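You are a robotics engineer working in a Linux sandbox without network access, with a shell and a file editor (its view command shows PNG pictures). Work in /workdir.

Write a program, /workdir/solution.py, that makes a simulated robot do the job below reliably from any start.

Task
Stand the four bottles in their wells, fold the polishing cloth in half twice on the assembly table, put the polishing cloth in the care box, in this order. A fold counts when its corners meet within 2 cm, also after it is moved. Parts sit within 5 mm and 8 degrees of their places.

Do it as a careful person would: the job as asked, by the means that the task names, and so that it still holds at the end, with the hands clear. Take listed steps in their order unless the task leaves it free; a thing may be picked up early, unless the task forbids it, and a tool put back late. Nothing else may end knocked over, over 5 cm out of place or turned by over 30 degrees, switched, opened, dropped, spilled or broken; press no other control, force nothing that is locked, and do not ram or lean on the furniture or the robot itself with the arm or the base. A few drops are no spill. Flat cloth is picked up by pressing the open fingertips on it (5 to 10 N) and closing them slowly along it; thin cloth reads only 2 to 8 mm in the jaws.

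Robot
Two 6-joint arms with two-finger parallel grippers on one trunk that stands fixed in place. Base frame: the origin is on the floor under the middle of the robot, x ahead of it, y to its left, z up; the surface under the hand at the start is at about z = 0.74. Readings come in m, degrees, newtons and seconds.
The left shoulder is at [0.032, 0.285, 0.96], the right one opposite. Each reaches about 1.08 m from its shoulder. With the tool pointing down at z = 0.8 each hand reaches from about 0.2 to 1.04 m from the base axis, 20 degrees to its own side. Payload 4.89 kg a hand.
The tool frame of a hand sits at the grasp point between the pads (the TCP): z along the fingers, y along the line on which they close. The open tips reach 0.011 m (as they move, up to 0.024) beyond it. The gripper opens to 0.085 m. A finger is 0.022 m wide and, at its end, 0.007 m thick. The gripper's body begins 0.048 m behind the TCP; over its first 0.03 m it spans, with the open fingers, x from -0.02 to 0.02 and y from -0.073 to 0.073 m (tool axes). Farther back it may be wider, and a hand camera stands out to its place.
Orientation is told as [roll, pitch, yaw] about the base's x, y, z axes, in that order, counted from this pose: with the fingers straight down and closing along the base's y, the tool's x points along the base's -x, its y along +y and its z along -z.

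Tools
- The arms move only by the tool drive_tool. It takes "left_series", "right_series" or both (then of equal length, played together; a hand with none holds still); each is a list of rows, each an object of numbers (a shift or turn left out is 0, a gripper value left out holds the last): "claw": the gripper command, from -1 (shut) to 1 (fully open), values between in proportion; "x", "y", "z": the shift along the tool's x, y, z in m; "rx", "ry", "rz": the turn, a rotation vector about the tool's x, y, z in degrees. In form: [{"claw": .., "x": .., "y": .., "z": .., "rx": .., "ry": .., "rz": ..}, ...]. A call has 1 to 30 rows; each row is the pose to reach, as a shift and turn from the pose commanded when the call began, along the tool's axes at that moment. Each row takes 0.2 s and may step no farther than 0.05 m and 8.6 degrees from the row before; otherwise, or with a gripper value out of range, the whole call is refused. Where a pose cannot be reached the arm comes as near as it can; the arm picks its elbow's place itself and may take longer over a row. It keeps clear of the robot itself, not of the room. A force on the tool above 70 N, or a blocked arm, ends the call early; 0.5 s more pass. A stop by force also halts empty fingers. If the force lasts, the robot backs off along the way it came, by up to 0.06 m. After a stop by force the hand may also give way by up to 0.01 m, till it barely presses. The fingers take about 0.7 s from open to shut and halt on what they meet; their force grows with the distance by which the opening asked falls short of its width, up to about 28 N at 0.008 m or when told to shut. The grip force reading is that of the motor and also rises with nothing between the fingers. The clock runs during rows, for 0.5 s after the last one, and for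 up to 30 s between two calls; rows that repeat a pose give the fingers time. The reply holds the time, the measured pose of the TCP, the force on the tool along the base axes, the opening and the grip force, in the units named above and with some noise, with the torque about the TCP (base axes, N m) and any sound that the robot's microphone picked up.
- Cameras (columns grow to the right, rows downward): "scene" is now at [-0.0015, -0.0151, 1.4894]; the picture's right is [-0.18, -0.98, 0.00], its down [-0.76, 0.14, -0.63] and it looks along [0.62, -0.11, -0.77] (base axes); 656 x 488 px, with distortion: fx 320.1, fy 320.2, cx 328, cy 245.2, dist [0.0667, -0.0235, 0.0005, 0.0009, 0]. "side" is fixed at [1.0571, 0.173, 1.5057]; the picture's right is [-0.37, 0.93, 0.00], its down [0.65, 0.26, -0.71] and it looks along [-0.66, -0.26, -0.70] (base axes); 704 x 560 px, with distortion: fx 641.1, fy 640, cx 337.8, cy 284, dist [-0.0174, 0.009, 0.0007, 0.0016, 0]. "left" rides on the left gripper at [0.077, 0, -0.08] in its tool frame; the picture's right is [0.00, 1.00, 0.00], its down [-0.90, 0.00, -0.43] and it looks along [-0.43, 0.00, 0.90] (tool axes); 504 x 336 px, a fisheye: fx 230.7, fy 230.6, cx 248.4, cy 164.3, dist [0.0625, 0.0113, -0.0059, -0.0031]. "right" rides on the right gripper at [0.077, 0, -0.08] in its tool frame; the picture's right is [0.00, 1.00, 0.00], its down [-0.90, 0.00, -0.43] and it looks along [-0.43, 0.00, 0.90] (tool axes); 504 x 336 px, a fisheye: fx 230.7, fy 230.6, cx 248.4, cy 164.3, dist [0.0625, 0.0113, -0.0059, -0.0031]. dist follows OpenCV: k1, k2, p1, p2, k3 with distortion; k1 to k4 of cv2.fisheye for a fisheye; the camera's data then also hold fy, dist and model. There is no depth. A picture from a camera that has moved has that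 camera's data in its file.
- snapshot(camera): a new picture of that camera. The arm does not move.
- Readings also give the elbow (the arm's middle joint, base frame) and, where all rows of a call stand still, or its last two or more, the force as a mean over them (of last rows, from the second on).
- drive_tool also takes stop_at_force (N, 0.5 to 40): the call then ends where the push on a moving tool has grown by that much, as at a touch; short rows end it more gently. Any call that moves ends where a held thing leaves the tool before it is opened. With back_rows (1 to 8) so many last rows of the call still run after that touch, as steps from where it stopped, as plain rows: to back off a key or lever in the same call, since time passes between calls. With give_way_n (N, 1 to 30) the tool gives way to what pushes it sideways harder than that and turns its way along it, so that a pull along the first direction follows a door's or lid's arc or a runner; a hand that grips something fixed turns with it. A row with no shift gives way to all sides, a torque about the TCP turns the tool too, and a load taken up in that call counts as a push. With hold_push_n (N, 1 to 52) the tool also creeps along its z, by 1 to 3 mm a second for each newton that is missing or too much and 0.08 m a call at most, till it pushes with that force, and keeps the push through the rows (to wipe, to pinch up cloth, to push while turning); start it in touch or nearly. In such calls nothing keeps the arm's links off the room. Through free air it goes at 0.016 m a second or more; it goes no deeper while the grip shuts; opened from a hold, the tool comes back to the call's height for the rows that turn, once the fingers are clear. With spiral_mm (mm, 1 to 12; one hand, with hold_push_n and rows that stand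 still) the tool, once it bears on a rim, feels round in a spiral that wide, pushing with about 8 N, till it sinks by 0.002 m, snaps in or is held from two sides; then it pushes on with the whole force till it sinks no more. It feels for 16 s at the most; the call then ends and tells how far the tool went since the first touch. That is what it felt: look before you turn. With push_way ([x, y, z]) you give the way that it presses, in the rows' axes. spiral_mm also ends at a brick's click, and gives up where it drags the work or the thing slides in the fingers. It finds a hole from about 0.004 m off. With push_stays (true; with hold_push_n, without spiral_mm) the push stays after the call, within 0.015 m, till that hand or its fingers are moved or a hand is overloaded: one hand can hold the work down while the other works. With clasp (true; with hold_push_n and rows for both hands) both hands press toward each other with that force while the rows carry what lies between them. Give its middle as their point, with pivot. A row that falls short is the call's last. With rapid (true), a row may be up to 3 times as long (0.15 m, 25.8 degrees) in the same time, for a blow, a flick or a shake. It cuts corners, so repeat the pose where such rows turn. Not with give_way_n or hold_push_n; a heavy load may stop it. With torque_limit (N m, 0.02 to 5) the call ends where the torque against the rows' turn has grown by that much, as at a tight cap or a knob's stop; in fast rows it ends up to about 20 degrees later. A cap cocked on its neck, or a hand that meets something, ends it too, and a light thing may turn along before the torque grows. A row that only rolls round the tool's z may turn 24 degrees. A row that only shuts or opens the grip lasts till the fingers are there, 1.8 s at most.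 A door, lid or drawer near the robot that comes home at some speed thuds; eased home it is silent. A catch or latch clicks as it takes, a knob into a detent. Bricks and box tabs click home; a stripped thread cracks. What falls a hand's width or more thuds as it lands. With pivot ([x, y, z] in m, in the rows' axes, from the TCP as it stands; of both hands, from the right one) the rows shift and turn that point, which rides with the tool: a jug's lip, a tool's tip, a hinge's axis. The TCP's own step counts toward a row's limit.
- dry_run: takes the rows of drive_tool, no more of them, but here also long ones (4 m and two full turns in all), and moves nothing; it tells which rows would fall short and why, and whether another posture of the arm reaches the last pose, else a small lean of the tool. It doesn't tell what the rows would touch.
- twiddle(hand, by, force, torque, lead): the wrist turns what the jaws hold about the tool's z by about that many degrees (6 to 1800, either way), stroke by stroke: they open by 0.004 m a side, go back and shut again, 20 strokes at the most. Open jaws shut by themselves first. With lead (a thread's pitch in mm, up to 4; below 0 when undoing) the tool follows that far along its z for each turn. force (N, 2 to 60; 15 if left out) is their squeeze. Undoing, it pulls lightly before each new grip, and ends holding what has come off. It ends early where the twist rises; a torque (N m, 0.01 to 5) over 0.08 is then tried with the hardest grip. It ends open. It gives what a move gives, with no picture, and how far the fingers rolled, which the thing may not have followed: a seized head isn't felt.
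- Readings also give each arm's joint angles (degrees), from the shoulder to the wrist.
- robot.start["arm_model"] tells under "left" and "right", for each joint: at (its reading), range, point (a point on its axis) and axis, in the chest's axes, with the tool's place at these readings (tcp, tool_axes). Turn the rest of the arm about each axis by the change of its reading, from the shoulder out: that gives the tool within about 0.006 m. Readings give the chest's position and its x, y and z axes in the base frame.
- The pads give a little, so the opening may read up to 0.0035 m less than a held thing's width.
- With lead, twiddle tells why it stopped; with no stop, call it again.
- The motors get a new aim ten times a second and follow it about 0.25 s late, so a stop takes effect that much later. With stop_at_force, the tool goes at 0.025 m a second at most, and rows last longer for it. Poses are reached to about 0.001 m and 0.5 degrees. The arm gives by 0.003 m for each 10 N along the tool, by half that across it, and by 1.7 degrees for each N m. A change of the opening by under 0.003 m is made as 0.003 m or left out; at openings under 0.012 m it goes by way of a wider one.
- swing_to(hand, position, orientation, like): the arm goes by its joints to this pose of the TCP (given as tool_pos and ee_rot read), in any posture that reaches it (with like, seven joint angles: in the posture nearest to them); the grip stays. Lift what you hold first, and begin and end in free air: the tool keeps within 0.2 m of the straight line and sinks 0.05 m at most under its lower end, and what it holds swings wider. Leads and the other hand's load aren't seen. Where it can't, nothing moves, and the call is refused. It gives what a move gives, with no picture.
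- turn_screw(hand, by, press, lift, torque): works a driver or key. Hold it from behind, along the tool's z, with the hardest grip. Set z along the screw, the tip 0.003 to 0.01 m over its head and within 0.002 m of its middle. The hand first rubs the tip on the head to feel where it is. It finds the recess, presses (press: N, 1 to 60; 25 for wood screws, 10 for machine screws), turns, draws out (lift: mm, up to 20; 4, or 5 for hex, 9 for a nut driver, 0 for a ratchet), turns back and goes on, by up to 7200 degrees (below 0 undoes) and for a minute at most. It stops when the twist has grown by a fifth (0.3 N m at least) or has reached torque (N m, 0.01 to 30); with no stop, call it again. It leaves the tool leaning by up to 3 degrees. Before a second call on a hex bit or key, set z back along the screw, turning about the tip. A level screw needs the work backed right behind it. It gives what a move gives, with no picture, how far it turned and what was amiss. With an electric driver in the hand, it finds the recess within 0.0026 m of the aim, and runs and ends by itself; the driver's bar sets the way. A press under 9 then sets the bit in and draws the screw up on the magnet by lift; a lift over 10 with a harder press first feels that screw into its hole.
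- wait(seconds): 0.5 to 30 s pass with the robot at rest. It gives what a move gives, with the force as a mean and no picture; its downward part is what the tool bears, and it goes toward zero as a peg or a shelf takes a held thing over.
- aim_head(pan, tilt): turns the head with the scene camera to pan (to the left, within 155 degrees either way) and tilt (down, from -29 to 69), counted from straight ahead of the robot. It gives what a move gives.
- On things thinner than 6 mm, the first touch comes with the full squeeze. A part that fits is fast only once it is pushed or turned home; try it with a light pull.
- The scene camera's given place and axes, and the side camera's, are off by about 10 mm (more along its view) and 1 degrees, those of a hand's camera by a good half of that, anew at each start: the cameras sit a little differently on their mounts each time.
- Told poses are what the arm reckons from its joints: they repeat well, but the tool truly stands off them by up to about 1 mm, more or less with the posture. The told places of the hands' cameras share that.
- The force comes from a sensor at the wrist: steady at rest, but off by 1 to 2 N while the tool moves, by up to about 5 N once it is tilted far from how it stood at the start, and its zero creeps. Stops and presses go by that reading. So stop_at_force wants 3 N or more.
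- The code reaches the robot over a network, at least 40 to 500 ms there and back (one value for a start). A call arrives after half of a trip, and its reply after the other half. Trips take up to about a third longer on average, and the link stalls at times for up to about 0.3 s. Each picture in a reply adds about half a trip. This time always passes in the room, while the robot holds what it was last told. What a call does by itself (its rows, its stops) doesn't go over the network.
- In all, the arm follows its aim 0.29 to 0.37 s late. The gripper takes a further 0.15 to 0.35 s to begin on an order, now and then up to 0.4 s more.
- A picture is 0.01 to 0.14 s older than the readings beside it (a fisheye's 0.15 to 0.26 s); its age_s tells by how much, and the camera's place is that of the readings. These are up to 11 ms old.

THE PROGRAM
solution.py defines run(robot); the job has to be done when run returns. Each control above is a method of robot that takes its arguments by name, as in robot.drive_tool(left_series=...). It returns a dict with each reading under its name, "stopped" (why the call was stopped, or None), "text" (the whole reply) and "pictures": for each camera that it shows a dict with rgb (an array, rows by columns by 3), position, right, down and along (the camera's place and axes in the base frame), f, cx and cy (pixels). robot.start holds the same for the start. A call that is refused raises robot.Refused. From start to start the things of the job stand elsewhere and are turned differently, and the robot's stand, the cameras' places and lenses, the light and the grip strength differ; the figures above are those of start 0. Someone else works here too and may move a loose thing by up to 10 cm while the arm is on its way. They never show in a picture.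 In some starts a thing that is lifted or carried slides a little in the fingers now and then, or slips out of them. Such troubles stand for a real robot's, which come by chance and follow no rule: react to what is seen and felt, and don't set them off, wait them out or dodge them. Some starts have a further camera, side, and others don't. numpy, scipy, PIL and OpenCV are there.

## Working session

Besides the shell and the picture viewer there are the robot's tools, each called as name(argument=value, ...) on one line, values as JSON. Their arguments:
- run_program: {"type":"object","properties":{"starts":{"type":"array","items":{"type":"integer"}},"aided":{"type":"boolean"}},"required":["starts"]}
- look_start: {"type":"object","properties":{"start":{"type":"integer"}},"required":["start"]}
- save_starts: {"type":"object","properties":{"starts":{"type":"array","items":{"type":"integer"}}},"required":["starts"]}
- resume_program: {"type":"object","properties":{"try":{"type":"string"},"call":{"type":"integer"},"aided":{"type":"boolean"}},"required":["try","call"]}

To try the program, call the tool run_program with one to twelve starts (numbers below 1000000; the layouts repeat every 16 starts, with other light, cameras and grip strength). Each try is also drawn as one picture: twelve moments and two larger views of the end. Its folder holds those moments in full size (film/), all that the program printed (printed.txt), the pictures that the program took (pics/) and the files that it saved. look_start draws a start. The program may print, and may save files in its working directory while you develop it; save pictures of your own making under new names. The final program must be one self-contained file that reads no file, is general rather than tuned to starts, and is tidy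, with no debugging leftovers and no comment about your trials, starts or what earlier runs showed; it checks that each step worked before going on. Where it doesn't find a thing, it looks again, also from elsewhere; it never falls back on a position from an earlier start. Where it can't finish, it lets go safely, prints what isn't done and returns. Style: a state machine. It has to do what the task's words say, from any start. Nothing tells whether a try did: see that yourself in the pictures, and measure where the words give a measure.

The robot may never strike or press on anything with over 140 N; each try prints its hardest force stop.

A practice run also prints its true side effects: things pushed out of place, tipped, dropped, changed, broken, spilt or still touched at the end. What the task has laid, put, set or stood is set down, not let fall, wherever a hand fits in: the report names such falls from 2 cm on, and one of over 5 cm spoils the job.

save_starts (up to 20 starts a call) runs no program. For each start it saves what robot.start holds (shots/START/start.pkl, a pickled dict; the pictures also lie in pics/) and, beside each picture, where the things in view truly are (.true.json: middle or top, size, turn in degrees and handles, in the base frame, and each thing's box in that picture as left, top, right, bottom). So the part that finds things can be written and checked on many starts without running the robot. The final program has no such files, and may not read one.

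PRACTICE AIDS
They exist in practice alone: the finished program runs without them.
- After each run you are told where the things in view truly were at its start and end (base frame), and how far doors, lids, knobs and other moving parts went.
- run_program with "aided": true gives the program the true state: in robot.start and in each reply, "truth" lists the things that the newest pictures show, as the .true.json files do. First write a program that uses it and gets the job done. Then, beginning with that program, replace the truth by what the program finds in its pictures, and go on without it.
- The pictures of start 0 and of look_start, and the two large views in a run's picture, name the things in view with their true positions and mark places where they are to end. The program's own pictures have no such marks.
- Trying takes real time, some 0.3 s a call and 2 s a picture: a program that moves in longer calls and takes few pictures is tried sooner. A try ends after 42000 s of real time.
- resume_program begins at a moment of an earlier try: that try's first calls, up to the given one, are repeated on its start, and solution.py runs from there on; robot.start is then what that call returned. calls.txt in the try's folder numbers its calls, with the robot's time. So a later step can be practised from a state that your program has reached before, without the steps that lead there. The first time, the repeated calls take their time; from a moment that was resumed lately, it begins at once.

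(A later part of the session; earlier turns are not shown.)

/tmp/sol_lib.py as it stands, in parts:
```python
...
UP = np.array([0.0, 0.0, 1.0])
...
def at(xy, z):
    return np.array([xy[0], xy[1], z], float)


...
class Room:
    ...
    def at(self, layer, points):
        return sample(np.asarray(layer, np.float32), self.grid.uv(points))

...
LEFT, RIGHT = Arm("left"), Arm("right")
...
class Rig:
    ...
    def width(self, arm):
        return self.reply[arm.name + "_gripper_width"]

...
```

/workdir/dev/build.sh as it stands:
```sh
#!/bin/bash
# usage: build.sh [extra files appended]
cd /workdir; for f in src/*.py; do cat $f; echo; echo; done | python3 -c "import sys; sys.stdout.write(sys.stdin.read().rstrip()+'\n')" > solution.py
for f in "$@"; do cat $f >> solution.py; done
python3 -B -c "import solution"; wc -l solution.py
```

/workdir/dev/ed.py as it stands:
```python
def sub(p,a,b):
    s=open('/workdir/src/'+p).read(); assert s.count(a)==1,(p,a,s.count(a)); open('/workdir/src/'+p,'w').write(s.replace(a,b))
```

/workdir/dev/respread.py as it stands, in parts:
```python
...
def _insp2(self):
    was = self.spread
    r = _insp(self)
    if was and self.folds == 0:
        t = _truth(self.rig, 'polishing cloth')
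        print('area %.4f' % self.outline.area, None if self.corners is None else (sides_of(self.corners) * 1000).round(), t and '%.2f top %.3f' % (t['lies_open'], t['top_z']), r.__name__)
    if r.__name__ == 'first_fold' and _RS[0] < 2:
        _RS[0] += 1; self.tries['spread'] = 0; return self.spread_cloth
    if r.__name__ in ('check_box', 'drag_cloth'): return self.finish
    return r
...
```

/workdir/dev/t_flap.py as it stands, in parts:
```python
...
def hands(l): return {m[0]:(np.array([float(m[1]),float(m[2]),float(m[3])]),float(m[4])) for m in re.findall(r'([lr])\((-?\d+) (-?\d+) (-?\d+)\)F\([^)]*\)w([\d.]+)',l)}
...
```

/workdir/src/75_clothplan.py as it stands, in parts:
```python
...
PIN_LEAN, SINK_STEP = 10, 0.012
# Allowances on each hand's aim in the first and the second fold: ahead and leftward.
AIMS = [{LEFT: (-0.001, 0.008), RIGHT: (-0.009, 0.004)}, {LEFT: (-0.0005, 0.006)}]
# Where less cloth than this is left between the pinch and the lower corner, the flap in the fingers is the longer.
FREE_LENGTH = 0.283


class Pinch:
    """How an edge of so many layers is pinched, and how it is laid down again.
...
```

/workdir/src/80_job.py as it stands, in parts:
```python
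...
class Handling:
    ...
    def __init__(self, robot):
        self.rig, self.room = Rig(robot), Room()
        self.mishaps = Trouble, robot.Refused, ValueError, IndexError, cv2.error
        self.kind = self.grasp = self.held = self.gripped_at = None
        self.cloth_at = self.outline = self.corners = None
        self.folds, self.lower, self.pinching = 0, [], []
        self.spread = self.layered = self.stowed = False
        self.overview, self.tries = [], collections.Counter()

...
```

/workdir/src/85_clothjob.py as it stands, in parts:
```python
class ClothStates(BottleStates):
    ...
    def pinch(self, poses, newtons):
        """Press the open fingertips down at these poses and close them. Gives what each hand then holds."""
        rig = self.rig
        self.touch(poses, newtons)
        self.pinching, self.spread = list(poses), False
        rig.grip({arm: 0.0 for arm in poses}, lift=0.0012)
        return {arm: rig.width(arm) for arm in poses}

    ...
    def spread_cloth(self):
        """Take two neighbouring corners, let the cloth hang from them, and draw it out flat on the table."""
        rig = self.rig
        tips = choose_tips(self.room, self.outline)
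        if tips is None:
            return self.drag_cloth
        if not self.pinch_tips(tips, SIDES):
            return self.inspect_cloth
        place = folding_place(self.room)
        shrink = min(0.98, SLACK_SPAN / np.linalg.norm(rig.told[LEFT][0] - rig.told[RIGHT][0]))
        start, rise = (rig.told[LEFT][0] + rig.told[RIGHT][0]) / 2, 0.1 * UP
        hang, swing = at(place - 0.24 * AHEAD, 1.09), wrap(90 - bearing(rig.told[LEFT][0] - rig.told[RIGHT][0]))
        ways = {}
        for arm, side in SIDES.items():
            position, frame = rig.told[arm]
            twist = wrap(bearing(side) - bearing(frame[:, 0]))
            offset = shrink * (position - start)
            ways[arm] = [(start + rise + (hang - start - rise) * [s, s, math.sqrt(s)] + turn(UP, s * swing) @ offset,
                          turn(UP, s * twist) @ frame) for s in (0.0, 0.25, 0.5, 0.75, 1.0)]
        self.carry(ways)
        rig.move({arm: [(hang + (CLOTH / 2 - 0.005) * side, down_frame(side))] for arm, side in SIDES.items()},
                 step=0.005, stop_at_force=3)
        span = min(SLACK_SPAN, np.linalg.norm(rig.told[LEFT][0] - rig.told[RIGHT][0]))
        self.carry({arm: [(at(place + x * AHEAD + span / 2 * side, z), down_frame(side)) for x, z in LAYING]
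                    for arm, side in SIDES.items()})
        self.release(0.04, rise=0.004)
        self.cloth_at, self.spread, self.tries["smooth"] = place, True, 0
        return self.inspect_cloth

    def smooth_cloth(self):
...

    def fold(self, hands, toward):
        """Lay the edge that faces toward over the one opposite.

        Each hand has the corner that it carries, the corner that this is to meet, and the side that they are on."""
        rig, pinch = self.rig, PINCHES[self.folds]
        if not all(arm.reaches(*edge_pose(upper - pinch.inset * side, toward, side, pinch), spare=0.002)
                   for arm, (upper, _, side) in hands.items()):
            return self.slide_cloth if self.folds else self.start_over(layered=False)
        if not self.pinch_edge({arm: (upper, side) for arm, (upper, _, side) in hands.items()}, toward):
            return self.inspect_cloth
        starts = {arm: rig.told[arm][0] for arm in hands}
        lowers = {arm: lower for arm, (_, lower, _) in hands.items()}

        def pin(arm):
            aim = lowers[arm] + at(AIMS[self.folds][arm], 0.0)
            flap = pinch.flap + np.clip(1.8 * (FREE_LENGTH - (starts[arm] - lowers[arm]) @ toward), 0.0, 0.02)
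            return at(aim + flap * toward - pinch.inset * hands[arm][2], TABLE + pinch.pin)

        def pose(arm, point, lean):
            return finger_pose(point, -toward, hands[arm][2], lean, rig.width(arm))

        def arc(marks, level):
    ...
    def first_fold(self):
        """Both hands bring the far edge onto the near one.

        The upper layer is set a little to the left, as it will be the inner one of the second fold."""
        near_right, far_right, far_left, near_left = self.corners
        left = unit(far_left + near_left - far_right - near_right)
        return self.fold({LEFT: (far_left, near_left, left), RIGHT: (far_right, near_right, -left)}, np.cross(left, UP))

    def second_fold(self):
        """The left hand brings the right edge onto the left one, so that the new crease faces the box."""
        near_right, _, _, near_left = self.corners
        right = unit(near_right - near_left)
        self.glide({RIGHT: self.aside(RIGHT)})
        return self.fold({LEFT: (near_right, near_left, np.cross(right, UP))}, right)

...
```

```bash
cd /workdir; for f in runs/078_start{112,114,117,120,128,133,136} runs/076_start{48,50,56,59,97,100,106,108}; do echo "$f" | cut -c6-; grep -A5 "\] first_fold" $f/log.txt | grep "pinch call\|carry call\|== fold1\|lower" | sed 's/CLOTH//; s/call [0-9]* pic [0-9]*//; s/open.*//; s/F([^)]*)/ /g' | awk 'NR!=2' | cut -c1-165; done
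```

```text
078_start112
    pinch  l(761 252 26) w5.0 r(753 23 25) w4.3  (768 -15 18) (777 291 4) (483 312 4) (474 -7 3) 
    carry  l(506 275 34) w4.0 r(491 44 33) w4.3  (497 10 42) (526 317 26) (484 312 4) (474 -7 3) 
  == fold1 c1-c2 [4. 7. 7.] c0-c3 [-18.  15.   2.] max 23  (456 8 5) (487 319 11) (483 312 4) (474 -7 3) 
    lower [array([484., 314.]), array([473.,  -6.])]
078_start114
    pinch  l(787 266 26) w5.8 r(786 39 26) w6.5  (799 0 16) (803 309 5) (507 320 4) (509 1 4) 
    carry  l(536 282 34) w4.0 r(529 50 33) w4.3  (540 16 39) (549 327 27) (507 320 4) (509 1 4) 
  == fold1 c1-c2 [7. 7. 8.] c0-c3 [-16.  15.   5.] max 22  (491 16 8) (511 326 12) (504 319 4) (507 1 3) 
    lower [array([509., 322.]), array([509.,   0.])]
078_start117
    pinch  l(696 107 26) w5.6 r(703 -125 26) w5.9  (718 -163 16) (710 145 4) (411 142 3) (427 -177 3) 
    carry  l(432 108 33) w4.3 r(446 -127 34) w5.0  (457 -161 36) (459 147 23) (410 142 3) (428 -174 3) 
  == fold1 c1-c2 [ 3.  9. 10.] c0-c3 [-15.  12.   5.] max 19  (413 -164 8) (413 151 13) (410 142 3) (428 -176 3) 
    lower [array([411., 145.]), array([ 428., -177.])]
078_start120
    pinch  l(749 154 27) w11.1 r(755 -78 27) w5.7  (767 -115 17) (770 189 7) (467 191 5) (481 -129 3) 
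    carry  l(482 156 34) w4.5 r(504 -79 34) w4.5  (516 -111 35) (500 193 38) (466 192 5) (483 -126 3) 
  == fold1 c1-c2 [-8.  3. 10.] c0-c3 [-9.  7.  5.] max 11  (474 -120 8) (457 194 13) (465 191 3) (483 -127 3) 
    lower [array([466., 194.]), array([ 481., -129.])]
078_start128
    pinch  l(774 225 26) w4.8 r(757 -1 26) w4.8  (792 263 17) (496 274 12) (482 -44 3) (780 -36 7) 
    carry  l(514 235 34) w4.5 r(516 6 33) w4.5  (527 270 42) (498 273 11) (482 -44 3) (540 -36 35) 
  == fold1 c0-c1 [-9. -4.  6.] c3-c2 [-4. 10. 11.] max 11  (487 272 13) (496 276 7) (481 -43 3) (477 -33 14) 
    lower [array([495., 276.]), array([486., -42.])]
078_start133
    pinch  l(693 100 26) w6.1 r(696 -126 26) w7.2  (709 -167 16) (710 140 6) (411 148 3) (419 -171 3) 
    carry  l(434 110 32) w4.7 r(440 -122 33) w4.3  (450 -157 38) (449 153 29) (411 148 3) (419 -171 3) 
  == fold1 c1-c2 [1. 4. 6.] c0-c3 [-11.  11.   5.] max 16  (407 -160 8) (412 152 9) (411 148 3) (418 -171 3) 
    lower [array([411., 150.]), array([ 420., -172.])]
078_start136
    pinch  l(754 152 27) w5.2 r(774 -74 27) w4.8  (788 -115 26) (763 184 10) (471 177 3) (502 -142 3) 
    carry  l(502 144 34) w4.4 r(525 -88 35) w3.6  (528 -131 39) (518 178 31) (470 177 3) (506 -141 3) 
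  == fold1 c1-c2 [ 9.  1. 13.] c0-c3 [ 0. 13. 12.] max 13  (506 -129 15) (479 178 16) (470 177 3) (506 -142 3) 
    lower [array([472., 181.]), array([ 503., -142.])]
076_start48
    pinch  l(760 248 26) w7.6 r(760 21 26) w6.3  (475 -40 3) (475 278 3) (774 287 13) (773 -17 8) 
    carry  l(492 241 33) w4.3 r(485 12 33) w4.3  (474 -40 3) (475 279 3) (503 280 34) (503 -24 35) 
  == fold1 c2-c1 [0. 4. 8.] c3-c0 [-6. 11. 10.] max 13  (474 -40 3) (474 279 3) (474 283 11) (468 -29 13) 
    lower [array([477., 280.]), array([476., -39.])]
076_start50
    pinch  l(796 251 26) w4.8 r(789 30 27) w6.9  (501 -19 3) (512 300 3) (818 288 7) (806 -5 9) 
    carry  l(530 260 34) w4.4 r(511 31 33) w4.4  (501 -20 3) (512 301 3) (548 301 35) (531 -4 36) 
  == fold1 c2-c1 [3. 4. 8.] c3-c0 [-7. 12.  9.] max 14  (500 -19 3) (511 301 3) (514 305 11) (493 -7 12) 
    lower [array([513., 301.]), array([502., -19.])]
076_start56
    pinch  l(760 153 26) w5.7 r(765 -71 26) w6.1  (479 -134 3) (477 185 3) (760 189 35) (770 -108 7) 
    carry  l(511 150 33) w3.6 r(487 -78 34) w4.0  (479 -131 3) (483 187 3) (506 186 41) (507 -114 24) 
  == fold1 c2-c1 [-8.  3.  6.] c3-c0 [-10.  14.  14.] max 17  (478 -131 3) (481 188 3) (473 191 9) (468 -117 17) 
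    lower [array([482., 188.]), array([ 479., -130.])]
076_start59
    pinch  l(758 295 26) w5.7 r(752 70 26) w6.9  (467 15 3) (472 337 3) (766 334 19) (767 32 11) 
    carry  l(490 298 34) w4.8 r(477 69 33) w4.5  (467 15 3) (472 337 3) (497 340 31) (489 31 35) 
  == fold1 c2-c1 [2. 3. 6.] c3-c0 [-9. 14.  9.] max 17  (467 15 3) (472 337 3) (474 340 9) (458 29 12) 
    lower [array([472., 337.]), array([469.,  17.])]
076_start97
    pinch  l(813 102 27) w4.4 r(804 -122 26) w4.8  (519 -178 3) (530 141 3) (824 136 12) (818 -163 4) 
    carry  l(552 103 34) w4.4 r(531 -126 33) w4.1  (518 -178 3) (532 141 3) (569 141 27) (544 -168 32) 
  == fold1 c2-c1 [-1.  1.  8.] c3-c0 [-6. 11. 10.] max 13  (518 -178 3) (530 142 3) (529 143 11) (512 -167 13) 
    lower [array([531., 141.]), array([ 521., -177.])]
076_start100
    pinch  l(756 290 26) w3.9 r(757 66 27) w4.4  (469 8 3) (470 329 3) (764 329 19) (763 30 7) 
    carry  l(488 290 33) w3.9 r(479 61 33) w3.9  (469 8 3) (470 329 3) (495 326 38) (498 25 23) 
  == fold1 c2-c1 [2. 2. 7.] c3-c0 [-4. 14. 14.] max 15  (468 8 3) (469 330 3) (471 332 10) (464 22 17) 
    lower [array([470., 332.]), array([472.,   9.])]
076_start106
    pinch  l(759 144 26) w5.5 r(764 -83 26) w4.4  (478 -143 3) (473 176 3) (767 183 17) (782 -118 9) 
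    carry  l(488 140 33) w4.0 r(488 -91 33) w4.0  (478 -143 3) (472 176 3) (497 182 31) (511 -124 37) 
  == fold1 c2-c1 [-1.  5.  6.] c3-c0 [-5. 10.  9.] max 11  (478 -143 3) (470 176 3) (469 181 9) (473 -133 12) 
    lower [array([472., 178.]), array([ 480., -142.])]
076_start108
    pinch  l(691 137 26) w4.3 r(711 -79 26) w6.1  (429 -160 3) (404 161 3) (690 181 22) (721 -116 6) 
    carry  l(433 125 33) w4.0 r(436 -106 34) w4.0  (428 -160 3) (404 161 3) (434 165 35) (460 -141 23) 
  == fold1 c2-c1 [4. 4. 7.] c3-c0 [-3. 13. 15.] max 13  (428 -160 3) (404 160 3) (408 164 10) (425 -147 18) 
    lower [array([406., 161.]), array([ 432., -161.])]
```

```bash
cd /workdir; for f in runs/078_start{112,114,117,120,128,133,136} runs/076_start{105,54,48,50,56,59,97,100,106,108,110,111}; do echo "$f" | cut -c6-; grep -B1 -A5 "\] second_fold" $f/log.txt | grep "pinch call\|carry call\|== fold2" | sed 's/CLOTH//; s/call [0-9]* pic [0-9]*//; s/open.*//; s/F([^)]*)/ /g; s/max .*//' | awk 'NR!=2' | cut -c1-125; done
```

```text
078_start112
    pinch  l(524 14 28) w7.9  (458 -8 19) (483 302 10) (479 294 4) (496 -13 3) 
    carry  l(537 270 45) w6.3  (468 293 30) (483 302 10) (479 294 4) (505 234 47) 
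  == fold2 c3-c2 [ 9. -1. 22.] c0-c2 [-15.   0.  11.] c1-c2 [3. 8. 5.] 
078_start114
    pinch  l(558 22 28) w7.6  (493 5 22) (508 309 11) (502 302 4) (528 -4 3) 
    carry  l(562 277 44) w6.8  (497 300 37) (508 310 11) (502 302 4) (528 243 46) 
  == fold2 c3-c2 [12. -2. 21.] c0-c2 [-8. -1.  8.] c1-c2 [6. 8. 4.] 
078_start117
    pinch  l(477 -150 27) w9.2  (419 -175 28) (412 134 13) (409 125 3) (450 -179 3) 
    carry  l(470 107 44) w7.3  (406 126 34) (411 134 13) (409 125 3) (439 72 49) 
  == fold2 c3-c2 [14.  5. 23.] c0-c2 [-6.  3. 13.] c1-c2 [2. 9. 6.] 
078_start120
    pinch  l(535 -102 29) w8.4  (480 -128 29) (458 176 13) (466 174 3) (505 -131 3) 
    carry  l(521 152 45) w6.9  (459 170 33) (458 177 10) (466 174 3) (486 113 43) 
  == fold2 c3-c2 [ 4. -5. 21.] c0-c2 [-9. -1. 11.] c1-c2 [-8.  3.  5.] 
078_start128
    pinch  l(541 -28 27) w12.2  (483 258 13) (492 261 6) (493 -51 4) (494 -12 42) 
    carry  l(547 228 46) w10.2  (483 258 14) (492 261 7) (493 207 44) (494 241 30) 
  == fold2 c2-c1 [ -4. -22.  18.] c3-c1 [ -3. -16.   9.] c0-c1 [-9. -3.  6.] 
078_start133
    pinch  l(470 -149 28) w8.3  (411 -167 31) (410 135 9) (409 130 3) (440 -177 3) 
    carry  l(467 106 44) w7.2  (403 125 34) (410 135 8) (409 130 3) (431 69 45) 
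  == fold2 c3-c2 [ 8. -6. 24.] c0-c2 [-7. -3. 14.] c1-c2 [1. 5. 5.] 
078_start136
    pinch  l(564 -112 28) w8.4  (516 -136 34) (475 158 16) (467 156 3) (530 -150 3) 
    carry  l(530 139 45) w6.8  (473 144 43) (475 158 16) (467 156 3) (490 93 48) 
  == fold2 c3-c2 [ 2. -9. 23.] c0-c2 [ 2. -5. 12.] c1-c2 [6. 3. 5.] 
076_start105
    pinch  l(473 -63 28) w11.6  (417 226 14) (423 225 4) (424 -87 8) (415 -86 19) 
    carry  l(475 187 45) w7.2  (416 220 14) (422 219 5) (424 154 47) (414 174 53) 
  == fold2 c2-c1 [ -7. -20.  22.] c3-c1 [-13.  -6.  15.] c0-c1 [-7.  1.  7.] 
076_start54
    pinch  l(541 -121 28) w9.4  (441 153 6) (444 160 22) (480 -133 24) (503 -147 3) 
    carry  l(502 140 44) w6.2  (440 149 6) (442 157 20) (440 142 26) (462 109 45) 
  == fold2 c3-c0 [ 3. -6. 17.] c2-c0 [-4. -8. 10.] c1-c0 [1. 8. 7.] 
076_start48
    pinch  l(528 -16 27) w7.9  (490 -41 10) (472 262 3) (472 265 10) (479 -25 42) 
    carry  l(531 238 44) w6.9  (490 212 49) (472 262 3) (472 266 8) (477 261 33) 
  == fold2 c0-c1 [ 6. -5. 21.] c3-c1 [ 2.  2. 12.] c2-c1 [0. 4. 6.] 
076_start50
    pinch  l(554 1 28) w8.0  (511 -16 16) (508 284 3) (511 289 11) (502 -2 43) 
    carry  l(568 258 45) w7.6  (523 242 52) (508 284 3) (511 289 9) (517 284 32) 
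  == fold2 c0-c1 [16. -6. 19.] c3-c1 [ 9.  3. 11.] c2-c1 [3. 5. 6.] 
076_start56
    pinch  l(529 -108 28) w8.0  (488 -124 16) (478 171 3) (469 173 9) (472 -112 41) 
    carry  l(527 148 44) w6.3  (482 134 44) (478 171 3) (469 174 9) (472 170 29) 
  == fold2 c0-c1 [ 1. -3. 20.] c3-c1 [-9.  1. 11.] c2-c1 [-10.   2.   5.] 
076_start59
    pinch  l(520 37 27) w8.1  (478 20 12) (469 319 3) (471 322 9) (470 31 43) 
    carry  l(529 294 45) w6.9  (485 276 50) (469 319 3) (472 322 8) (475 319 32) 
  == fold2 c0-c1 [13.  0. 21.] c3-c1 [ 3.  2. 12.] c2-c1 [2. 3. 5.] 
076_start97
    pinch  l(576 -155 28) w8.1  (536 -182 10) (527 126 3) (526 127 10) (523 -170 41) 
    carry  l(586 98 45) w6.3  (539 71 48) (528 125 3) (527 125 9) (532 126 36) 
  == fold2 c0-c1 [ 3. -2. 21.] c3-c1 [ 1.  5. 11.] c2-c1 [-2.  0.  6.] 
076_start100
    pinch  l(526 30 28) w6.8  (485 7 15) (467 311 3) (469 313 9) (471 21 41) 
    carry  l(527 287 44) w6.5  (478 261 44) (467 311 3) (469 314 8) (471 309 28) 
  == fold2 c0-c1 [ 8. -3. 21.] c3-c1 [ 1.  0. 12.] c2-c1 [2. 3. 5.] 
076_start106
    pinch  l(533 -118 28) w8.4  (491 -140 13) (468 158 3) (467 163 9) (483 -128 43) 
    carry  l(525 138 43) w6.8  (478 112 44) (469 158 3) (468 163 8) (471 159 35) 
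  == fold2 c0-c1 [ 3.  0. 21.] c3-c1 [ 0.  5. 12.] c2-c1 [-1.  5.  6.] 
076_start108
    pinch  l(484 -132 28) w7.6  (444 -164 16) (402 142 3) (406 145 10) (430 -141 44) 
    carry  l(463 123 44) w6.5  (412 92 44) (402 142 3) (406 146 9) (406 143 31) 
  == fold2 c0-c1 [ 3. -1. 20.] c3-c1 [ 1.  4. 11.] c2-c1 [4. 5. 6.] 
076_start110
    pinch  l(517 44 28) w8.1  (476 19 16) (463 324 3) (466 322 9) (461 33 40) 
    carry  l(522 288 44) w6.4  (478 263 50) (464 321 3) (467 319 9) (465 311 37) 
  == fold2 c0-c1 [ 3. -9. 20.] c3-c1 [-4. -8. 10.] c2-c1 [ 3. -1.  6.] 
076_start111
    pinch  l(525 -56 27) w7.1  (484 -86 15) (478 225 3) (482 226 10) (469 -66 40) 
    carry  l(537 198 44) w6.8  (490 176 58) (478 225 3) (482 227 9) (479 220 33) 
  == fold2 c0-c1 [ 4. -2. 21.] c3-c1 [-1. -2. 11.] c2-c1 [4. 2. 5.] 
```

```bash
cd /workdir; python3 - <<'EOF'
import sys; sys.path.insert(0,'dev')
from ed import sub
sub('75_clothplan.py','''# Allowances on each hand's aim in the first and the second fold: ahead and leftward.
AIMS = [{LEFT: (-0.001, 0.008), RIGHT: (-0.009, 0.004)}, {LEFT: (-0.0005, 0.006)}]
''','''# Allowances on each hand's aim, ahead and leftward. A cloth that was spread more than once lies fuller.
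FIRST_AIMS = {LEFT: (-0.001, 0.008), RIGHT: (-0.009, 0.004)}
FULLER_AIMS = {LEFT: (-0.004, 0.006), RIGHT: (-0.002, 0.004)}
SECOND_AIMS = {LEFT: (-0.0005, 0.006)}
''')
sub('75_clothplan.py','''FREE_LENGTH = 0.283
''','''FREE_LENGTH = 0.283
# Where two layers are thicker than this in the fingers, their flap is doubled up and so the shorter.
DOUBLED = 0.009
''')
sub('85_clothjob.py','def fold(self, hands, toward):','def fold(self, hands, toward, aims):')
sub('85_clothjob.py','''        lowers = {arm: lower for arm, (_, lower, _) in hands.items()}
''','''        lowers = {arm: lower for arm, (_, lower, _) in hands.items()}
        lost = np.clip(4 * (rig.width(LEFT) - DOUBLED), 0.0, 0.012) * self.folds
''')
sub('85_clothjob.py','at(AIMS[self.folds][arm], 0.0)','at(aims[arm], 0.0)')
sub('85_clothjob.py','flap = pinch.flap + np.clip','flap = pinch.flap - lost + np.clip')
sub('85_clothjob.py','''        return self.fold({LEFT: (far_left, near_left, left), RIGHT: (far_right, near_right, -left)}, np.cross(left, UP))
''','''        return self.fold({LEFT: (far_left, near_left, left), RIGHT: (far_right, near_right, -left)}, np.cross(left, UP),
                         FULLER_AIMS if self.times_spread > 1 else FIRST_AIMS)
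''')
sub('85_clothjob.py','np.cross(right, UP))}, right)','np.cross(right, UP))}, right, SECOND_AIMS)')
sub('85_clothjob.py','''        self.cloth_at, self.spread, self.tries["smooth"] = place, True, 0
''','''        self.cloth_at, self.spread, self.tries["smooth"] = place, True, 0
        self.times_spread += 1
''')
sub('80_job.py','self.folds, self.lower, self.pinching = 0, [], []','self.folds, self.times_spread, self.lower, self.pinching = 0, 0, [], []')
EOF
sed -i 's/_RS\[0\] < 2/_RS[0] < 1/; s/if r.__name__ in (.check_box., .drag_cloth.): return self.finish/if r.__name__ == "check_box": _rel(self, "x")/' dev/respread.py; sed -i '/_rel(self, "x")/d' dev/respread.py; cat dev/respread.py; dev/build.sh dev/hooks.py dev/nobottles.py dev/respread.py
```

```text
_RS = [0]; _insp = Job.inspect_cloth
def _insp2(self):
    was = self.spread
    r = _insp(self)
    if was and self.folds == 0:
        t = _truth(self.rig, 'polishing cloth')
        print('area %.4f' % self.outline.area, None if self.corners is None else (sides_of(self.corners) * 1000).round(), t and '%.2f top %.3f' % (t['lies_open'], t['top_z']), r.__name__)
    if r.__name__ == 'first_fold' and _RS[0] < 1:
        _RS[0] += 1; self.tries['spread'] = 0; return self.spread_cloth
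    return r
_insp2.__name__ = 'inspect_cloth'
Job.inspect_cloth = _insp2
Job.finish = lambda self: None
2494 solution.py
```

run_program(starts=[144,146,149,152,160,162,165,168], aided=true)

```text
start 144: the program ran to its end; ended at 622 s after 312 calls; force stops 0; side effects: none; picture: runs/079_start144/film.png
truly, at the start (base frame, m): sealer bottle middle [0.554, -0.173, 0.806], turned 78.0 degrees; cleaner bottle middle [0.687, -0.127, 0.814], turned -17.0 degrees; polish bottle middle [0.613, -0.171, 0.799], turned -77.0 degrees; filler bottle middle [0.471, -0.179, 0.793], turned 16.0 degrees; polishing cloth middle [0.538, 0.115, 0.765], its own corners [[0.608, 0.18, 0.744], [0.549, 0.093, 0.742], [0.456, 0.205, 0.744], [0.628, 0.05, 0.751]], 20% lying open; assembly table top [0.76, -0.14, 0.74], turned -90.0 degrees; care box top [0.534, -0.335, 0.756], turned -90.0 degrees; care box middle [0.57, -0.335, 0.774], turned -90.0 degrees; care kit board middle [0.57, -0.28, 0.746], turned -90.0 degrees
truly, at the end (base frame, m): sealer bottle middle [0.536, -0.384, 0.773], turned -30.0 degrees; cleaner bottle middle [0.687, -0.127, 0.814], turned -17.0 degrees; polish bottle middle [0.647, -0.225, 0.769], turned -177.0 degrees; filler bottle middle [0.412, -0.22, 0.766], turned 162.0 degrees; polishing cloth middle [0.566, -0.513, 0.767], its own corners [[0.466, -0.484, 0.764], [0.465, -0.485, 0.77], [0.464, -0.495, 0.788], [0.464, -0.488, 0.758]], 27% lying open; assembly table top [0.76, -0.14, 0.74], turned -90.0 degrees; care box top [0.585, -0.532, 0.752], turned -54.0 degrees; care box middle [0.614, -0.512, 0.772], turned -54.0 degrees; purple t-shirt middle [0.737, -0.708, 0.784], its own corners (two of the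 hem, then the upper outer ends) [[0.745, -0.802, 0.743], [0.719, -0.698, 0.742], [0.866, -0.789, 0.752], [0.678, -0.777, 0.741]], the middle of its top edge [0.769, -0.598, 0.745], 12% lying open; care kit board middle [0.57, -0.28, 0.746], turned -90.0 degrees
area 0.0971 [305. 314. 314. 321.] 1.00 top 0.748 first_fold
area 0.0892 [319. 262. 313. 322.] 0.91 top 0.769 smooth_cloth
area 0.0986 [321. 318. 317. 322.] 1.00 top 0.748 first_fold
  == fold1 c1-c2 [-9. -4.  3.] c0-c3 [-7.  3.  8.] max 10 
  == fold2 c3-c2 [ -6. -10.  26.] c0-c2 [-14.   4.   8.] c1-c2 [-10.  -3.   4.] max 16 
stow_cloth: the right hand fell short
drag_cloth: stopped in row 4 (left hand): the held thing left the tool; the commanded pose is now the measured one
area 0.0231 None 0.26 top 0.793 spread_cloth
area 0.0285 None 0.32 top 0.794 drag_cloth
area 0.0352 None 0.38 top 0.778 spread_cloth
area 0.0734 None 0.77 top 0.774 spread_cloth
area 0.0904 [310. 266. 316. 320.] 0.92 top 0.766 smooth_cloth
area 0.0982 [317. 318. 320. 318.] 1.00 top 0.749 first_fold
  == fold1 c0-c3 [ 4. -1.  6.] c1-c2 [-3.  8.  9.] max 9 
  == fold2 c2-c3 [ 2. -1. 20.] c1-c3 [ 0.  9. 11.] c0-c3 [ 4. -1.  6.] max 11

start 146: the program ran to its end; ended at 201 s after 109 calls; force stops 0; side effects: none; picture: runs/079_start146/film.png
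truly, at the start (base frame, m): sealer bottle middle [0.532, -0.128, 0.806], turned 107.0 degrees; cleaner bottle middle [0.801, -0.075, 0.814], turned 165.0 degrees; polish bottle middle [0.609, -0.058, 0.799], turned -115.0 degrees; filler bottle middle [0.521, -0.061, 0.793], turned 83.0 degrees; polishing cloth middle [0.725, 0.173, 0.765], its own corners [[0.806, 0.222, 0.744], [0.731, 0.148, 0.742], [0.662, 0.277, 0.744], [0.8, 0.091, 0.751]], 21% lying open; assembly table top [0.86, -0.09, 0.74], turned -90.0 degrees; care box top [0.634, -0.285, 0.756], turned -90.0 degrees; care kit board middle [0.67, -0.23, 0.746], turned -90.0 degrees; care box middle [0.67, -0.285, 0.774], turned -90.0 degrees
truly, at the end (base frame, m): sealer bottle middle [0.532, -0.128, 0.806], turned 107.0 degrees; cleaner bottle middle [0.801, -0.081, 0.814], turned 166.0 degrees; polish bottle middle [0.615, -0.122, 0.769], turned -177.0 degrees; filler bottle middle [0.521, -0.061, 0.793], turned 83.0 degrees; polishing cloth middle [0.629, -0.254, 0.77], its own corners [[0.56, -0.175, 0.775], [0.565, -0.175, 0.766], [0.563, -0.175, 0.759], [0.57, -0.175, 0.791]], 25% lying open; assembly table top [0.86, -0.09, 0.74], turned -90.0 degrees; care box top [0.634, -0.284, 0.756], turned -90.0 degrees; care box middle [0.67, -0.284, 0.774], turned -90.0 degrees; care kit board middle [0.67, -0.23, 0.746], turned -90.0 degrees; purple t-shirt middle [0.837, -0.658, 0.784], its own corners (two of the hem, then the upper outer ends) [[0.845, -0.752, 0.743], [0.819, -0.648, 0.742], [0.966, -0.739, 0.752], [0.778, -0.727, 0.741]], the middle of its top edge [0.869, -0.548, 0.745], 12% lying open
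area 0.0968 [308. 319. 311. 320.] 0.98 top 0.749 first_fold
area 0.0916 [271. 286. 325. 322.] 0.94 top 0.776 spread_cloth
area 0.0977 [319. 307. 314. 322.] 1.00 top 0.751 first_fold
  == fold1 c1-c2 [ 2. -3. 18.] c0-c3 [-15.  14.   6.] max 21 
  == fold2 c3-c2 [ 7. -9. 23.] c0-c2 [-8. -7. 15.] c1-c2 [-2.  0.  6.] max 15

start 149: the program ran to its end; ended at 184 s after 103 calls; force stops 0; side effects: none; picture: runs/079_start149/film.png
truly, at the start (base frame, m): sealer bottle middle [0.434, -0.258, 0.806], turned 2.0 degrees; cleaner bottle middle [0.578, -0.313, 0.814], turned 144.0 degrees; polish bottle middle [0.372, -0.281, 0.799], turned -151.0 degrees; filler bottle middle [0.444, -0.324, 0.793], turned 63.0 degrees; polishing cloth middle [0.466, -0.031, 0.765], its own corners [[0.543, 0.027, 0.744], [0.476, -0.054, 0.742], [0.394, 0.066, 0.744], [0.55, -0.104, 0.751]], 20% lying open; assembly table top [0.66, -0.29, 0.74], turned -90.0 degrees; care box top [0.434, -0.485, 0.756], turned -90.0 degrees; care box middle [0.47, -0.485, 0.774], turned -90.0 degrees; care kit board middle [0.47, -0.43, 0.746], turned -90.0 degrees; purple t-shirt middle [0.637, -0.858, 0.784], its own corners (two of the hem, then the upper outer ends) [[0.645, -0.952, 0.743], [0.619, -0.848, 0.742], [0.766, -0.939, 0.752], [0.578, -0.927, 0.741]], the middle of its top edge [0.669, -0.748, 0.745], 12% lying open
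truly, at the end (base frame, m): sealer bottle middle [0.385, -0.33, 0.773], turned -61.0 degrees; cleaner bottle middle [0.578, -0.313, 0.814], turned 144.0 degrees; polish bottle middle [0.372, -0.281, 0.799], turned -151.0 degrees; filler bottle middle [0.48, -0.356, 0.766], turned 90.0 degrees; polishing cloth middle [0.432, -0.457, 0.769], its own corners [[0.357, -0.377, 0.769], [0.374, -0.376, 0.762], [0.368, -0.379, 0.759], [0.37, -0.376, 0.795]], 27% lying open; assembly table top [0.66, -0.29, 0.74], turned -90.0 degrees; care box top [0.433, -0.486, 0.756], turned -90.0 degrees; care box middle [0.469, -0.486, 0.774], turned -90.0 degrees; care kit board middle [0.47, -0.43, 0.746], turned -90.0 degrees; purple t-shirt middle [0.637, -0.858, 0.784], its own corners (two of the hem, then the upper outer ends) [[0.645, -0.952, 0.743], [0.619, -0.848, 0.742], [0.766, -0.939, 0.752], [0.578, -0.927, 0.741]], the middle of its top edge [0.669, -0.748, 0.745], 12% lying open
area 0.0979 [308. 318. 316. 318.] 1.00 top 0.748 first_fold
area 0.0916 [312. 278. 320. 321.] 0.93 top 0.774 smooth_cloth
area 0.0989 [320. 321. 318. 320.] 1.00 top 0.750 first_fold
  == fold1 c1-c2 [3. 2. 6.] c0-c3 [-9. 21. 12.] max 23 
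  == fold2 c3-c2 [ 1. -1. 27.] c0-c2 [-8. -1.  8.] c1-c2 [3. 2. 5.] max 11

start 152: the program ran to its end; ended at 190 s after 112 calls; force stops 0; side effects: none; picture: runs/079_start152/film.png
truly, at the start (base frame, m): sealer bottle middle [0.524, -0.221, 0.806], turned -132.0 degrees; cleaner bottle middle [0.693, -0.215, 0.814], turned -55.0 degrees; polish bottle middle [0.613, -0.273, 0.799], turned -37.0 degrees; filler bottle middle [0.438, -0.213, 0.793], turned -34.0 degrees; polishing cloth middle [0.567, -0.041, 0.765], its own corners [[0.618, 0.04, 0.744], [0.584, -0.06, 0.742], [0.465, 0.023, 0.744], [0.671, -0.08, 0.751]], 21% lying open; assembly table top [0.76, -0.24, 0.74], turned -90.0 degrees; care box top [0.534, -0.435, 0.756], turned -90.0 degrees; care box middle [0.57, -0.435, 0.774], turned -90.0 degrees; care kit board middle [0.57, -0.38, 0.746], turned -90.0 degrees
truly, at the end (base frame, m): sealer bottle middle [0.524, -0.221, 0.806], turned -132.0 degrees; cleaner bottle middle [0.693, -0.215, 0.814], turned -55.0 degrees; polish bottle middle [0.613, -0.273, 0.799], turned -37.0 degrees; filler bottle middle [0.438, -0.213, 0.793], turned -34.0 degrees; polishing cloth middle [0.551, 0.044, 0.748], its own corners [[0.538, -0.083, 0.755], [0.516, 0.215, 0.745], [0.507, 0.208, 0.743], [0.447, -0.105, 0.743]], 51% lying open; assembly table top [0.76, -0.24, 0.74], turned -90.0 degrees; care box top [0.534, -0.435, 0.756], turned -90.0 degrees; care kit board middle [0.57, -0.38, 0.746], turned -90.0 degrees; care box middle [0.57, -0.435, 0.774], turned -90.0 degrees
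area 0.0982 [307. 318. 316. 321.] 1.00 top 0.749 first_fold
area 0.0875 [321. 261. 301. 319.] 0.89 top 0.769 smooth_cloth
area 0.0991 [321. 322. 318. 320.] 1.00 top 0.749 first_fold
  == fold1 c1-c2 [9. 9. 2.] c0-c3 [90.  7. 13.] max 90 
drag_cloth: the cloth has left the fingers
survey: the right hand fell short
survey: the right hand fell short
survey: the right hand fell short
survey: the right hand fell short
survey: the right hand fell short
survey: the right hand fell short
survey: the right hand fell short
survey: the right hand fell short
survey: the right hand fell short

start 160: the program ran to its end; ended at 193 s after 102 calls; force stops 0; side effects: none; picture: runs/079_start160/film.png
truly, at the start (base frame, m): sealer bottle middle [0.554, -0.173, 0.806], turned 78.0 degrees; cleaner bottle middle [0.687, -0.127, 0.814], turned -17.0 degrees; polish bottle middle [0.613, -0.171, 0.799], turned -77.0 degrees; filler bottle middle [0.471, -0.179, 0.793], turned 16.0 degrees; polishing cloth middle [0.538, 0.115, 0.765], its own corners [[0.608, 0.18, 0.744], [0.549, 0.093, 0.742], [0.456, 0.205, 0.744], [0.628, 0.05, 0.751]], 20% lying open; assembly table top [0.76, -0.14, 0.74], turned -90.0 degrees; care box top [0.534, -0.335, 0.756], turned -90.0 degrees; care box middle [0.57, -0.335, 0.774], turned -90.0 degrees; care kit board middle [0.57, -0.28, 0.746], turned -90.0 degrees
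truly, at the end (base frame, m): sealer bottle middle [0.494, -0.449, 0.773], turned -75.0 degrees; cleaner bottle middle [0.687, -0.127, 0.814], turned -17.0 degrees; polish bottle middle [0.613, -0.171, 0.799], turned -77.0 degrees; filler bottle middle [0.421, -0.226, 0.766], turned 164.0 degrees; polishing cloth middle [0.522, -0.306, 0.766], its own corners [[0.458, -0.211, 0.765], [0.464, -0.215, 0.76], [0.465, -0.219, 0.755], [0.469, -0.215, 0.78]], 26% lying open; assembly table top [0.76, -0.14, 0.74], turned -90.0 degrees; care box top [0.611, -0.555, 0.751], turned -49.0 degrees; care kit board middle [0.57, -0.28, 0.746], turned -90.0 degrees; care box middle [0.638, -0.533, 0.771], turned -49.0 degrees; purple t-shirt middle [0.738, -0.709, 0.784], its own corners (two of the hem, then the upper outer ends) [[0.745, -0.802, 0.743], [0.719, -0.697, 0.742], [0.866, -0.789, 0.752], [0.678, -0.777, 0.741]], the middle of its top edge [0.771, -0.598, 0.744], 12% lying open
area 0.0973 [306. 316. 317. 319.] 1.00 top 0.748 first_fold
area 0.0911 [322. 274. 316. 321.] 0.93 top 0.768 smooth_cloth
area 0.0990 [322. 324. 317. 315.] 1.00 top 0.748 first_fold
  == fold1 c1-c2 [-1.  5.  5.] c0-c3 [-14.  18.  10.] max 23 
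  == fold2 c3-c2 [12.  1. 25.] c0-c2 [-4.  1. 10.] c1-c2 [-1.  5.  5.] max 16

start 162: the program ran to its end; ended at 192 s after 101 calls; force stops 0; side effects: none; picture: runs/079_start162/film.png
truly, at the start (base frame, m): sealer bottle middle [0.532, -0.128, 0.806], turned 107.0 degrees; cleaner bottle middle [0.801, -0.075, 0.814], turned 165.0 degrees; polish bottle middle [0.609, -0.058, 0.799], turned -115.0 degrees; filler bottle middle [0.521, -0.061, 0.793], turned 83.0 degrees; polishing cloth middle [0.725, 0.173, 0.765], its own corners [[0.806, 0.222, 0.744], [0.731, 0.148, 0.742], [0.662, 0.277, 0.744], [0.8, 0.091, 0.751]], 21% lying open; assembly table top [0.86, -0.09, 0.74], turned -90.0 degrees; care box top [0.634, -0.285, 0.756], turned -90.0 degrees; care box middle [0.67, -0.285, 0.774], turned -90.0 degrees; care kit board middle [0.67, -0.23, 0.746], turned -90.0 degrees
truly, at the end (base frame, m): sealer bottle middle [0.532, -0.128, 0.806], turned 107.0 degrees; cleaner bottle middle [0.82, -0.088, 0.814], turned 173.0 degrees; polish bottle middle [0.633, -0.122, 0.769], turned -180.0 degrees; filler bottle middle [0.521, -0.061, 0.793], turned 83.0 degrees; polishing cloth middle [0.627, -0.263, 0.769], its own corners [[0.55, -0.175, 0.773], [0.574, -0.18, 0.759], [0.576, -0.175, 0.763], [0.578, -0.175, 0.777]], 27% lying open; assembly table top [0.86, -0.09, 0.74], turned -90.0 degrees; care box top [0.634, -0.285, 0.756], turned -90.0 degrees; care box middle [0.67, -0.285, 0.774], turned -90.0 degrees; care kit board middle [0.67, -0.23, 0.746], turned -90.0 degrees; purple t-shirt middle [0.837, -0.658, 0.784], its own corners (two of the hem, then the upper outer ends) [[0.845, -0.752, 0.743],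 [0.819, -0.648, 0.742], [0.966, -0.739, 0.752], [0.778, -0.727, 0.741]], the middle of its top edge [0.869, -0.548, 0.745], 12% lying open
area 0.0959 [306. 317. 309. 316.] 0.98 top 0.749 first_fold
area 0.0911 None 0.94 top 0.761 smooth_cloth
area 0.0981 [318. 325. 319. 310.] 1.00 top 0.748 first_fold
  == fold1 c2-c1 [-1.  0.  6.] c3-c0 [3. 9. 6.] max 9 
  == fold2 c0-c1 [-4. -5. 19.] c3-c1 [ 1.  2. 17.] c2-c1 [-1.  1.  6.] max 9

start 165: the program ran to its end; ended at 178 s after 105 calls; force stops 0; side effects: care filler on the floor; picture: runs/079_start165/film.png
truly, at the start (base frame, m): sealer bottle middle [0.434, -0.258, 0.806], turned 2.0 degrees; cleaner bottle middle [0.578, -0.313, 0.814], turned 144.0 degrees; polish bottle middle [0.372, -0.281, 0.799], turned -151.0 degrees; filler bottle middle [0.444, -0.324, 0.793], turned 63.0 degrees; polishing cloth middle [0.466, -0.031, 0.765], its own corners [[0.543, 0.027, 0.744], [0.476, -0.054, 0.742], [0.394, 0.066, 0.744], [0.55, -0.104, 0.751]], 20% lying open; assembly table top [0.66, -0.29, 0.74], turned -90.0 degrees; care box top [0.434, -0.485, 0.756], turned -90.0 degrees; care box middle [0.47, -0.485, 0.774], turned -90.0 degrees; care kit board middle [0.47, -0.43, 0.746], turned -90.0 degrees
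truly, at the end (base frame, m): sealer bottle middle [0.404, -0.325, 0.773], turned -33.0 degrees; cleaner bottle middle [0.578, -0.313, 0.814], turned 144.0 degrees; polish bottle middle [0.372, -0.281, 0.799], turned -151.0 degrees; filler bottle middle [-0.38, -0.764, 0.014], turned 87.0 degrees; polishing cloth middle [0.432, -0.492, 0.766], its own corners [[0.354, -0.403, 0.759], [0.366, -0.41, 0.758], [0.363, -0.421, 0.755], [0.366, -0.408, 0.777]], 26% lying open; assembly table top [0.66, -0.29, 0.74], turned -90.0 degrees; care box top [0.456, -0.707, 0.751], turned -68.0 degrees; care kit board middle [0.47, -0.43, 0.746], turned -90.0 degrees; care box middle [0.489, -0.694, 0.77], turned -68.0 degrees; purple t-shirt middle [0.638, -0.859, 0.784], its own corners (two of the hem, then the upper outer ends) [[0.645, -0.952, 0.743], [0.619, -0.848, 0.742], [0.766, -0.939, 0.752], [0.578, -0.927, 0.741]], the middle of its top edge [0.672, -0.748, 0.744], 12% lying open
area 0.0975 [308. 318. 314. 319.] 1.00 top 0.749 first_fold
area 0.0920 [322. 275. 306. 321.] 0.94 top 0.771 smooth_cloth
area 0.0998 [325. 319. 319. 320.] 1.00 top 0.750 first_fold
  == fold1 c1-c2 [-1.  0.  6.] c0-c3 [-8.  9. 15.] max 12 
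  == fold2 c3-c2 [ 2.  3. 27.] c0-c2 [-12.  11.   8.] c1-c2 [-1.  2.  5.] max 16

start 168: the program ran to its end; ended at 248 s after 124 calls; force stops 0; side effects: none; picture: runs/079_start168/film.png
truly, at the start (base frame, m): sealer bottle middle [0.524, -0.221, 0.806], turned -132.0 degrees; cleaner bottle middle [0.693, -0.215, 0.814], turned -55.0 degrees; polish bottle middle [0.613, -0.273, 0.799], turned -37.0 degrees; filler bottle middle [0.438, -0.213, 0.793], turned -34.0 degrees; polishing cloth middle [0.567, -0.041, 0.765], its own corners [[0.618, 0.04, 0.744], [0.584, -0.06, 0.742], [0.465, 0.023, 0.744], [0.671, -0.08, 0.751]], 21% lying open; assembly table top [0.76, -0.24, 0.74], turned -90.0 degrees; care box top [0.534, -0.435, 0.756], turned -90.0 degrees; care box middle [0.57, -0.435, 0.774], turned -90.0 degrees; care kit board middle [0.57, -0.38, 0.746], turned -90.0 degrees
truly, at the end (base frame, m): sealer bottle middle [0.498, -0.279, 0.791], turned -163.0 degrees; cleaner bottle middle [0.693, -0.215, 0.814], turned -55.0 degrees; polish bottle middle [0.692, -0.282, 0.769], turned -139.0 degrees; filler bottle middle [0.438, -0.213, 0.793], turned -34.0 degrees; polishing cloth middle [0.532, -0.391, 0.771], its own corners [[0.473, -0.335, 0.807], [0.48, -0.328, 0.797], [0.481, -0.327, 0.776], [0.503, -0.337, 0.818]], 23% lying open; assembly table top [0.76, -0.24, 0.74], turned -90.0 degrees; care box top [0.52, -0.438, 0.756], turned -91.0 degrees; care box middle [0.556, -0.438, 0.774], turned -91.0 degrees; care kit board middle [0.57, -0.38, 0.746], turned -90.0 degrees; purple t-shirt middle [0.737, -0.808, 0.784], its own corners (two of the hem, then the upper outer ends) [[0.745, -0.902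, 0.743], [0.719, -0.798, 0.742], [0.866, -0.889, 0.752], [0.678, -0.877, 0.741]], the middle of its top edge [0.769, -0.698, 0.745], 12% lying open
area 0.0952 [305. 315. 307. 318.] 0.98 top 0.749 smooth_cloth
area 0.0988 [317. 327. 317. 314.] 1.00 top 0.747 first_fold
area 0.0854 None 0.88 top 0.771 smooth_cloth
area 0.0939 [320. 289. 321. 318.] 0.95 top 0.768 smooth_cloth
area 0.0990 [320. 323. 319. 317.] 1.00 top 0.750 first_fold
  == fold1 c1-c2 [-11.  -1.  14.] c0-c3 [-9.  9.  6.] max 13 
  == fold2 c3-c2 [ 3. -2. 23.] c0-c2 [-14.  -3.  12.] c1-c2 [-13.   0.   6.] max 17
```

```bash
cd /workdir; awk '/\] first_fold/{f=1} f' runs/079_start152/log.txt | sed 's/CLOTH//; s/stopped in row/STOP/' | cut -c1-210 | head -40; grep -A12 "\] stow_cloth" runs/079_start144/log.txt | head -14 | cut -c1-200
```

```text
[  763 real, t  97.1, call 53, pic 19] first_fold 
    pinch call 59 pic 21 l(774 148 26)F(-1.6 0.3 11.7)w5.6 r(774 -80 27)F(-5.0 1.2 11.7)w8.4  (775 -108 30) (773 177 32) (501 203 3) (493 -117 3) open 0.93 top 0.772
    carry call 60 pic 21 l(635 154 140)F(1.1 0.0 0.1)w5.6 r(637 -76 141)F(-0.2 1.1 0.8)w4.8  (629 -103 141) (627 182 142) (501 202 3) (494 -118 3) open 0.57 top 0.882
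    carry call 63 pic 23 l(532 165 34)F(0.7 -1.0 1.4)w5.2 r(519 -68 35)F(1.2 2.3 3.9)w4.8  (514 -97 33) (528 196 35) (502 201 3) (485 -112 3) open 0.50 top 0.775
  == fold1 c1-c2 [9. 9. 2.] c0-c3 [90.  7. 13.] max 90  (537 -99 16) (516 212 5) (507 203 3) (447 -106 3) open 0.51 top 0.772
    lower [array([501., 205.]), array([ 495., -119.])]
[ 1059 real, t 118.9, call 65, pic 23] inspect_cloth 
    seen ('(448 -105) (584 -121) (668 182) (514 215)', array([137., 315., 157., 327.])) area 0.0488  (537 -99 16) (516 212 5) (507 203 3) (447 -106 3) open 0.51 top 0.772
[ 1072 real, t 121.2, call 68, pic 25] drag_cloth 
      play {'stop_at_force': 3} l(535 183 31)F(-0.5 0.7 3.3)w30.4 STOP 16 (left hand): the force on the tool changed by as muc
    carry call 75 pic 25 l(811 -142 481)F(-0.1 1.2 0.9)w0.4  (538 -83 15) (516 215 5) (507 208 3) (447 -105 3) open 0.51 top 0.774
drag_cloth: the cloth has left the fingers
[ 1267 real, t 147.1, call 75, pic 25] recover 
[ 1267 real, t 147.1, call 75, pic 25] free_hands 
[ 1272 real, t 148.3, call 76, pic 25] put_cloth_down 
[ 1278 real, t 150.0, call 77, pic 25] survey 
      play {} r(611 -184 255)F(-1.7 0.3 -0.3)w85.3 the right hand fell short
survey: the right hand fell short
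[ 1295 real, t 154.0, call 80, pic 26] recover 
[ 1295 real, t 154.0, call 80, pic 26] free_hands 
[ 1299 real, t 155.3, call 81, pic 26] survey 
      play {} r(616 -186 257)F(-1.9 0.2 -0.3)w85.3 the right hand fell short
survey: the right hand fell short
[ 1313 real, t 158.6, call 84, pic 27] recover 
[ 1313 real, t 158.6, call 84, pic 27] free_hands 
[ 1318 real, t 159.8, call 85, pic 27] survey 
      play {} r(621 -187 256)F(-2.1 -0.1 -0.1)w85.3 the right hand fell short
survey: the right hand fell short
[ 1330 real, t 163.0, call 88, pic 28] recover 
[ 1330 real, t 163.0, call 88, pic 28] free_hands 
[ 1334 real, t 164.2, call 89, pic 28] survey 
      play {} r(612 -185 256)F(-1.8 0.3 -0.4)w85.3 the right hand fell short
survey: the right hand fell short
[ 1344 real, t 167.4, call 92, pic 29] recover 
[ 1344 real, t 167.4, call 92, pic 29] free_hands 
[ 1348 real, t 168.6, call 93, pic 29] survey 
      play {} r(616 -185 256)F(-1.6 0.0 -0.3)w85.3 the right hand fell short
survey: the right hand fell short
[ 1360 real, t 171.8, call 96, pic 30] recover 
[ 1360 real, t 171.8, call 96, pic 30] free_hands 
[ 1413 real, t 170.5, call 87, pic 30] stow_cloth 
    pinch call 92 pic 31 r(560 156 31)F(-0.8 3.1 12.9)w19.2 CLOTH (457 273 11) (461 267 7) (471 270 3) (468 254 29) open 0.24 top 0.780
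    carry call 93 pic 31 r(544 -364 90)F(1.0 4.5 13.7)w14.0 CLOTH (468 -265 24) (473 -272 20) (484 -271 15) (480 -279 34) open 0.18 top 0.834
      play {} r(548 -374 86)F(5.2 5.8 48.4)w14.0 the right hand fell short
    carry call 94 pic 31 r(548 -374 86)F(5.2 5.8 48.4)w14.0 CLOTH (473 -270 24) (478 -278 19) (489 -277 15) (486 -284 34) open 0.19 top 0.831
stow_cloth: the right hand fell short
[ 1607 real, t 187.6, call 94, pic 31] recover 
[ 1607 real, t 187.6, call 94, pic 31] free_hands 
[ 1641 real, t 188.9, call 95, pic 31] put_cloth_down 
[ 1777 real, t 199.4, call 99, pic 31] survey 
   box [ 0.7139 -0.4452  0.    ] 37.6 | cleaner [ 0.6872 -0.1258  0.8135] t0 m0.86 | sealer [ 0.5431 -0.3854  0.7682] t90 m0.82 | polish [ 0.6477 -0.2235  0.766 ] t90 m0.86 | filler [ 0.4275 -0.2241  
[ 1817 real, t 206.1, call 105, pic 34] find_cloth 
[ 1855 real, t 223.2, call 108, pic 36] inspect_cloth 
--
```

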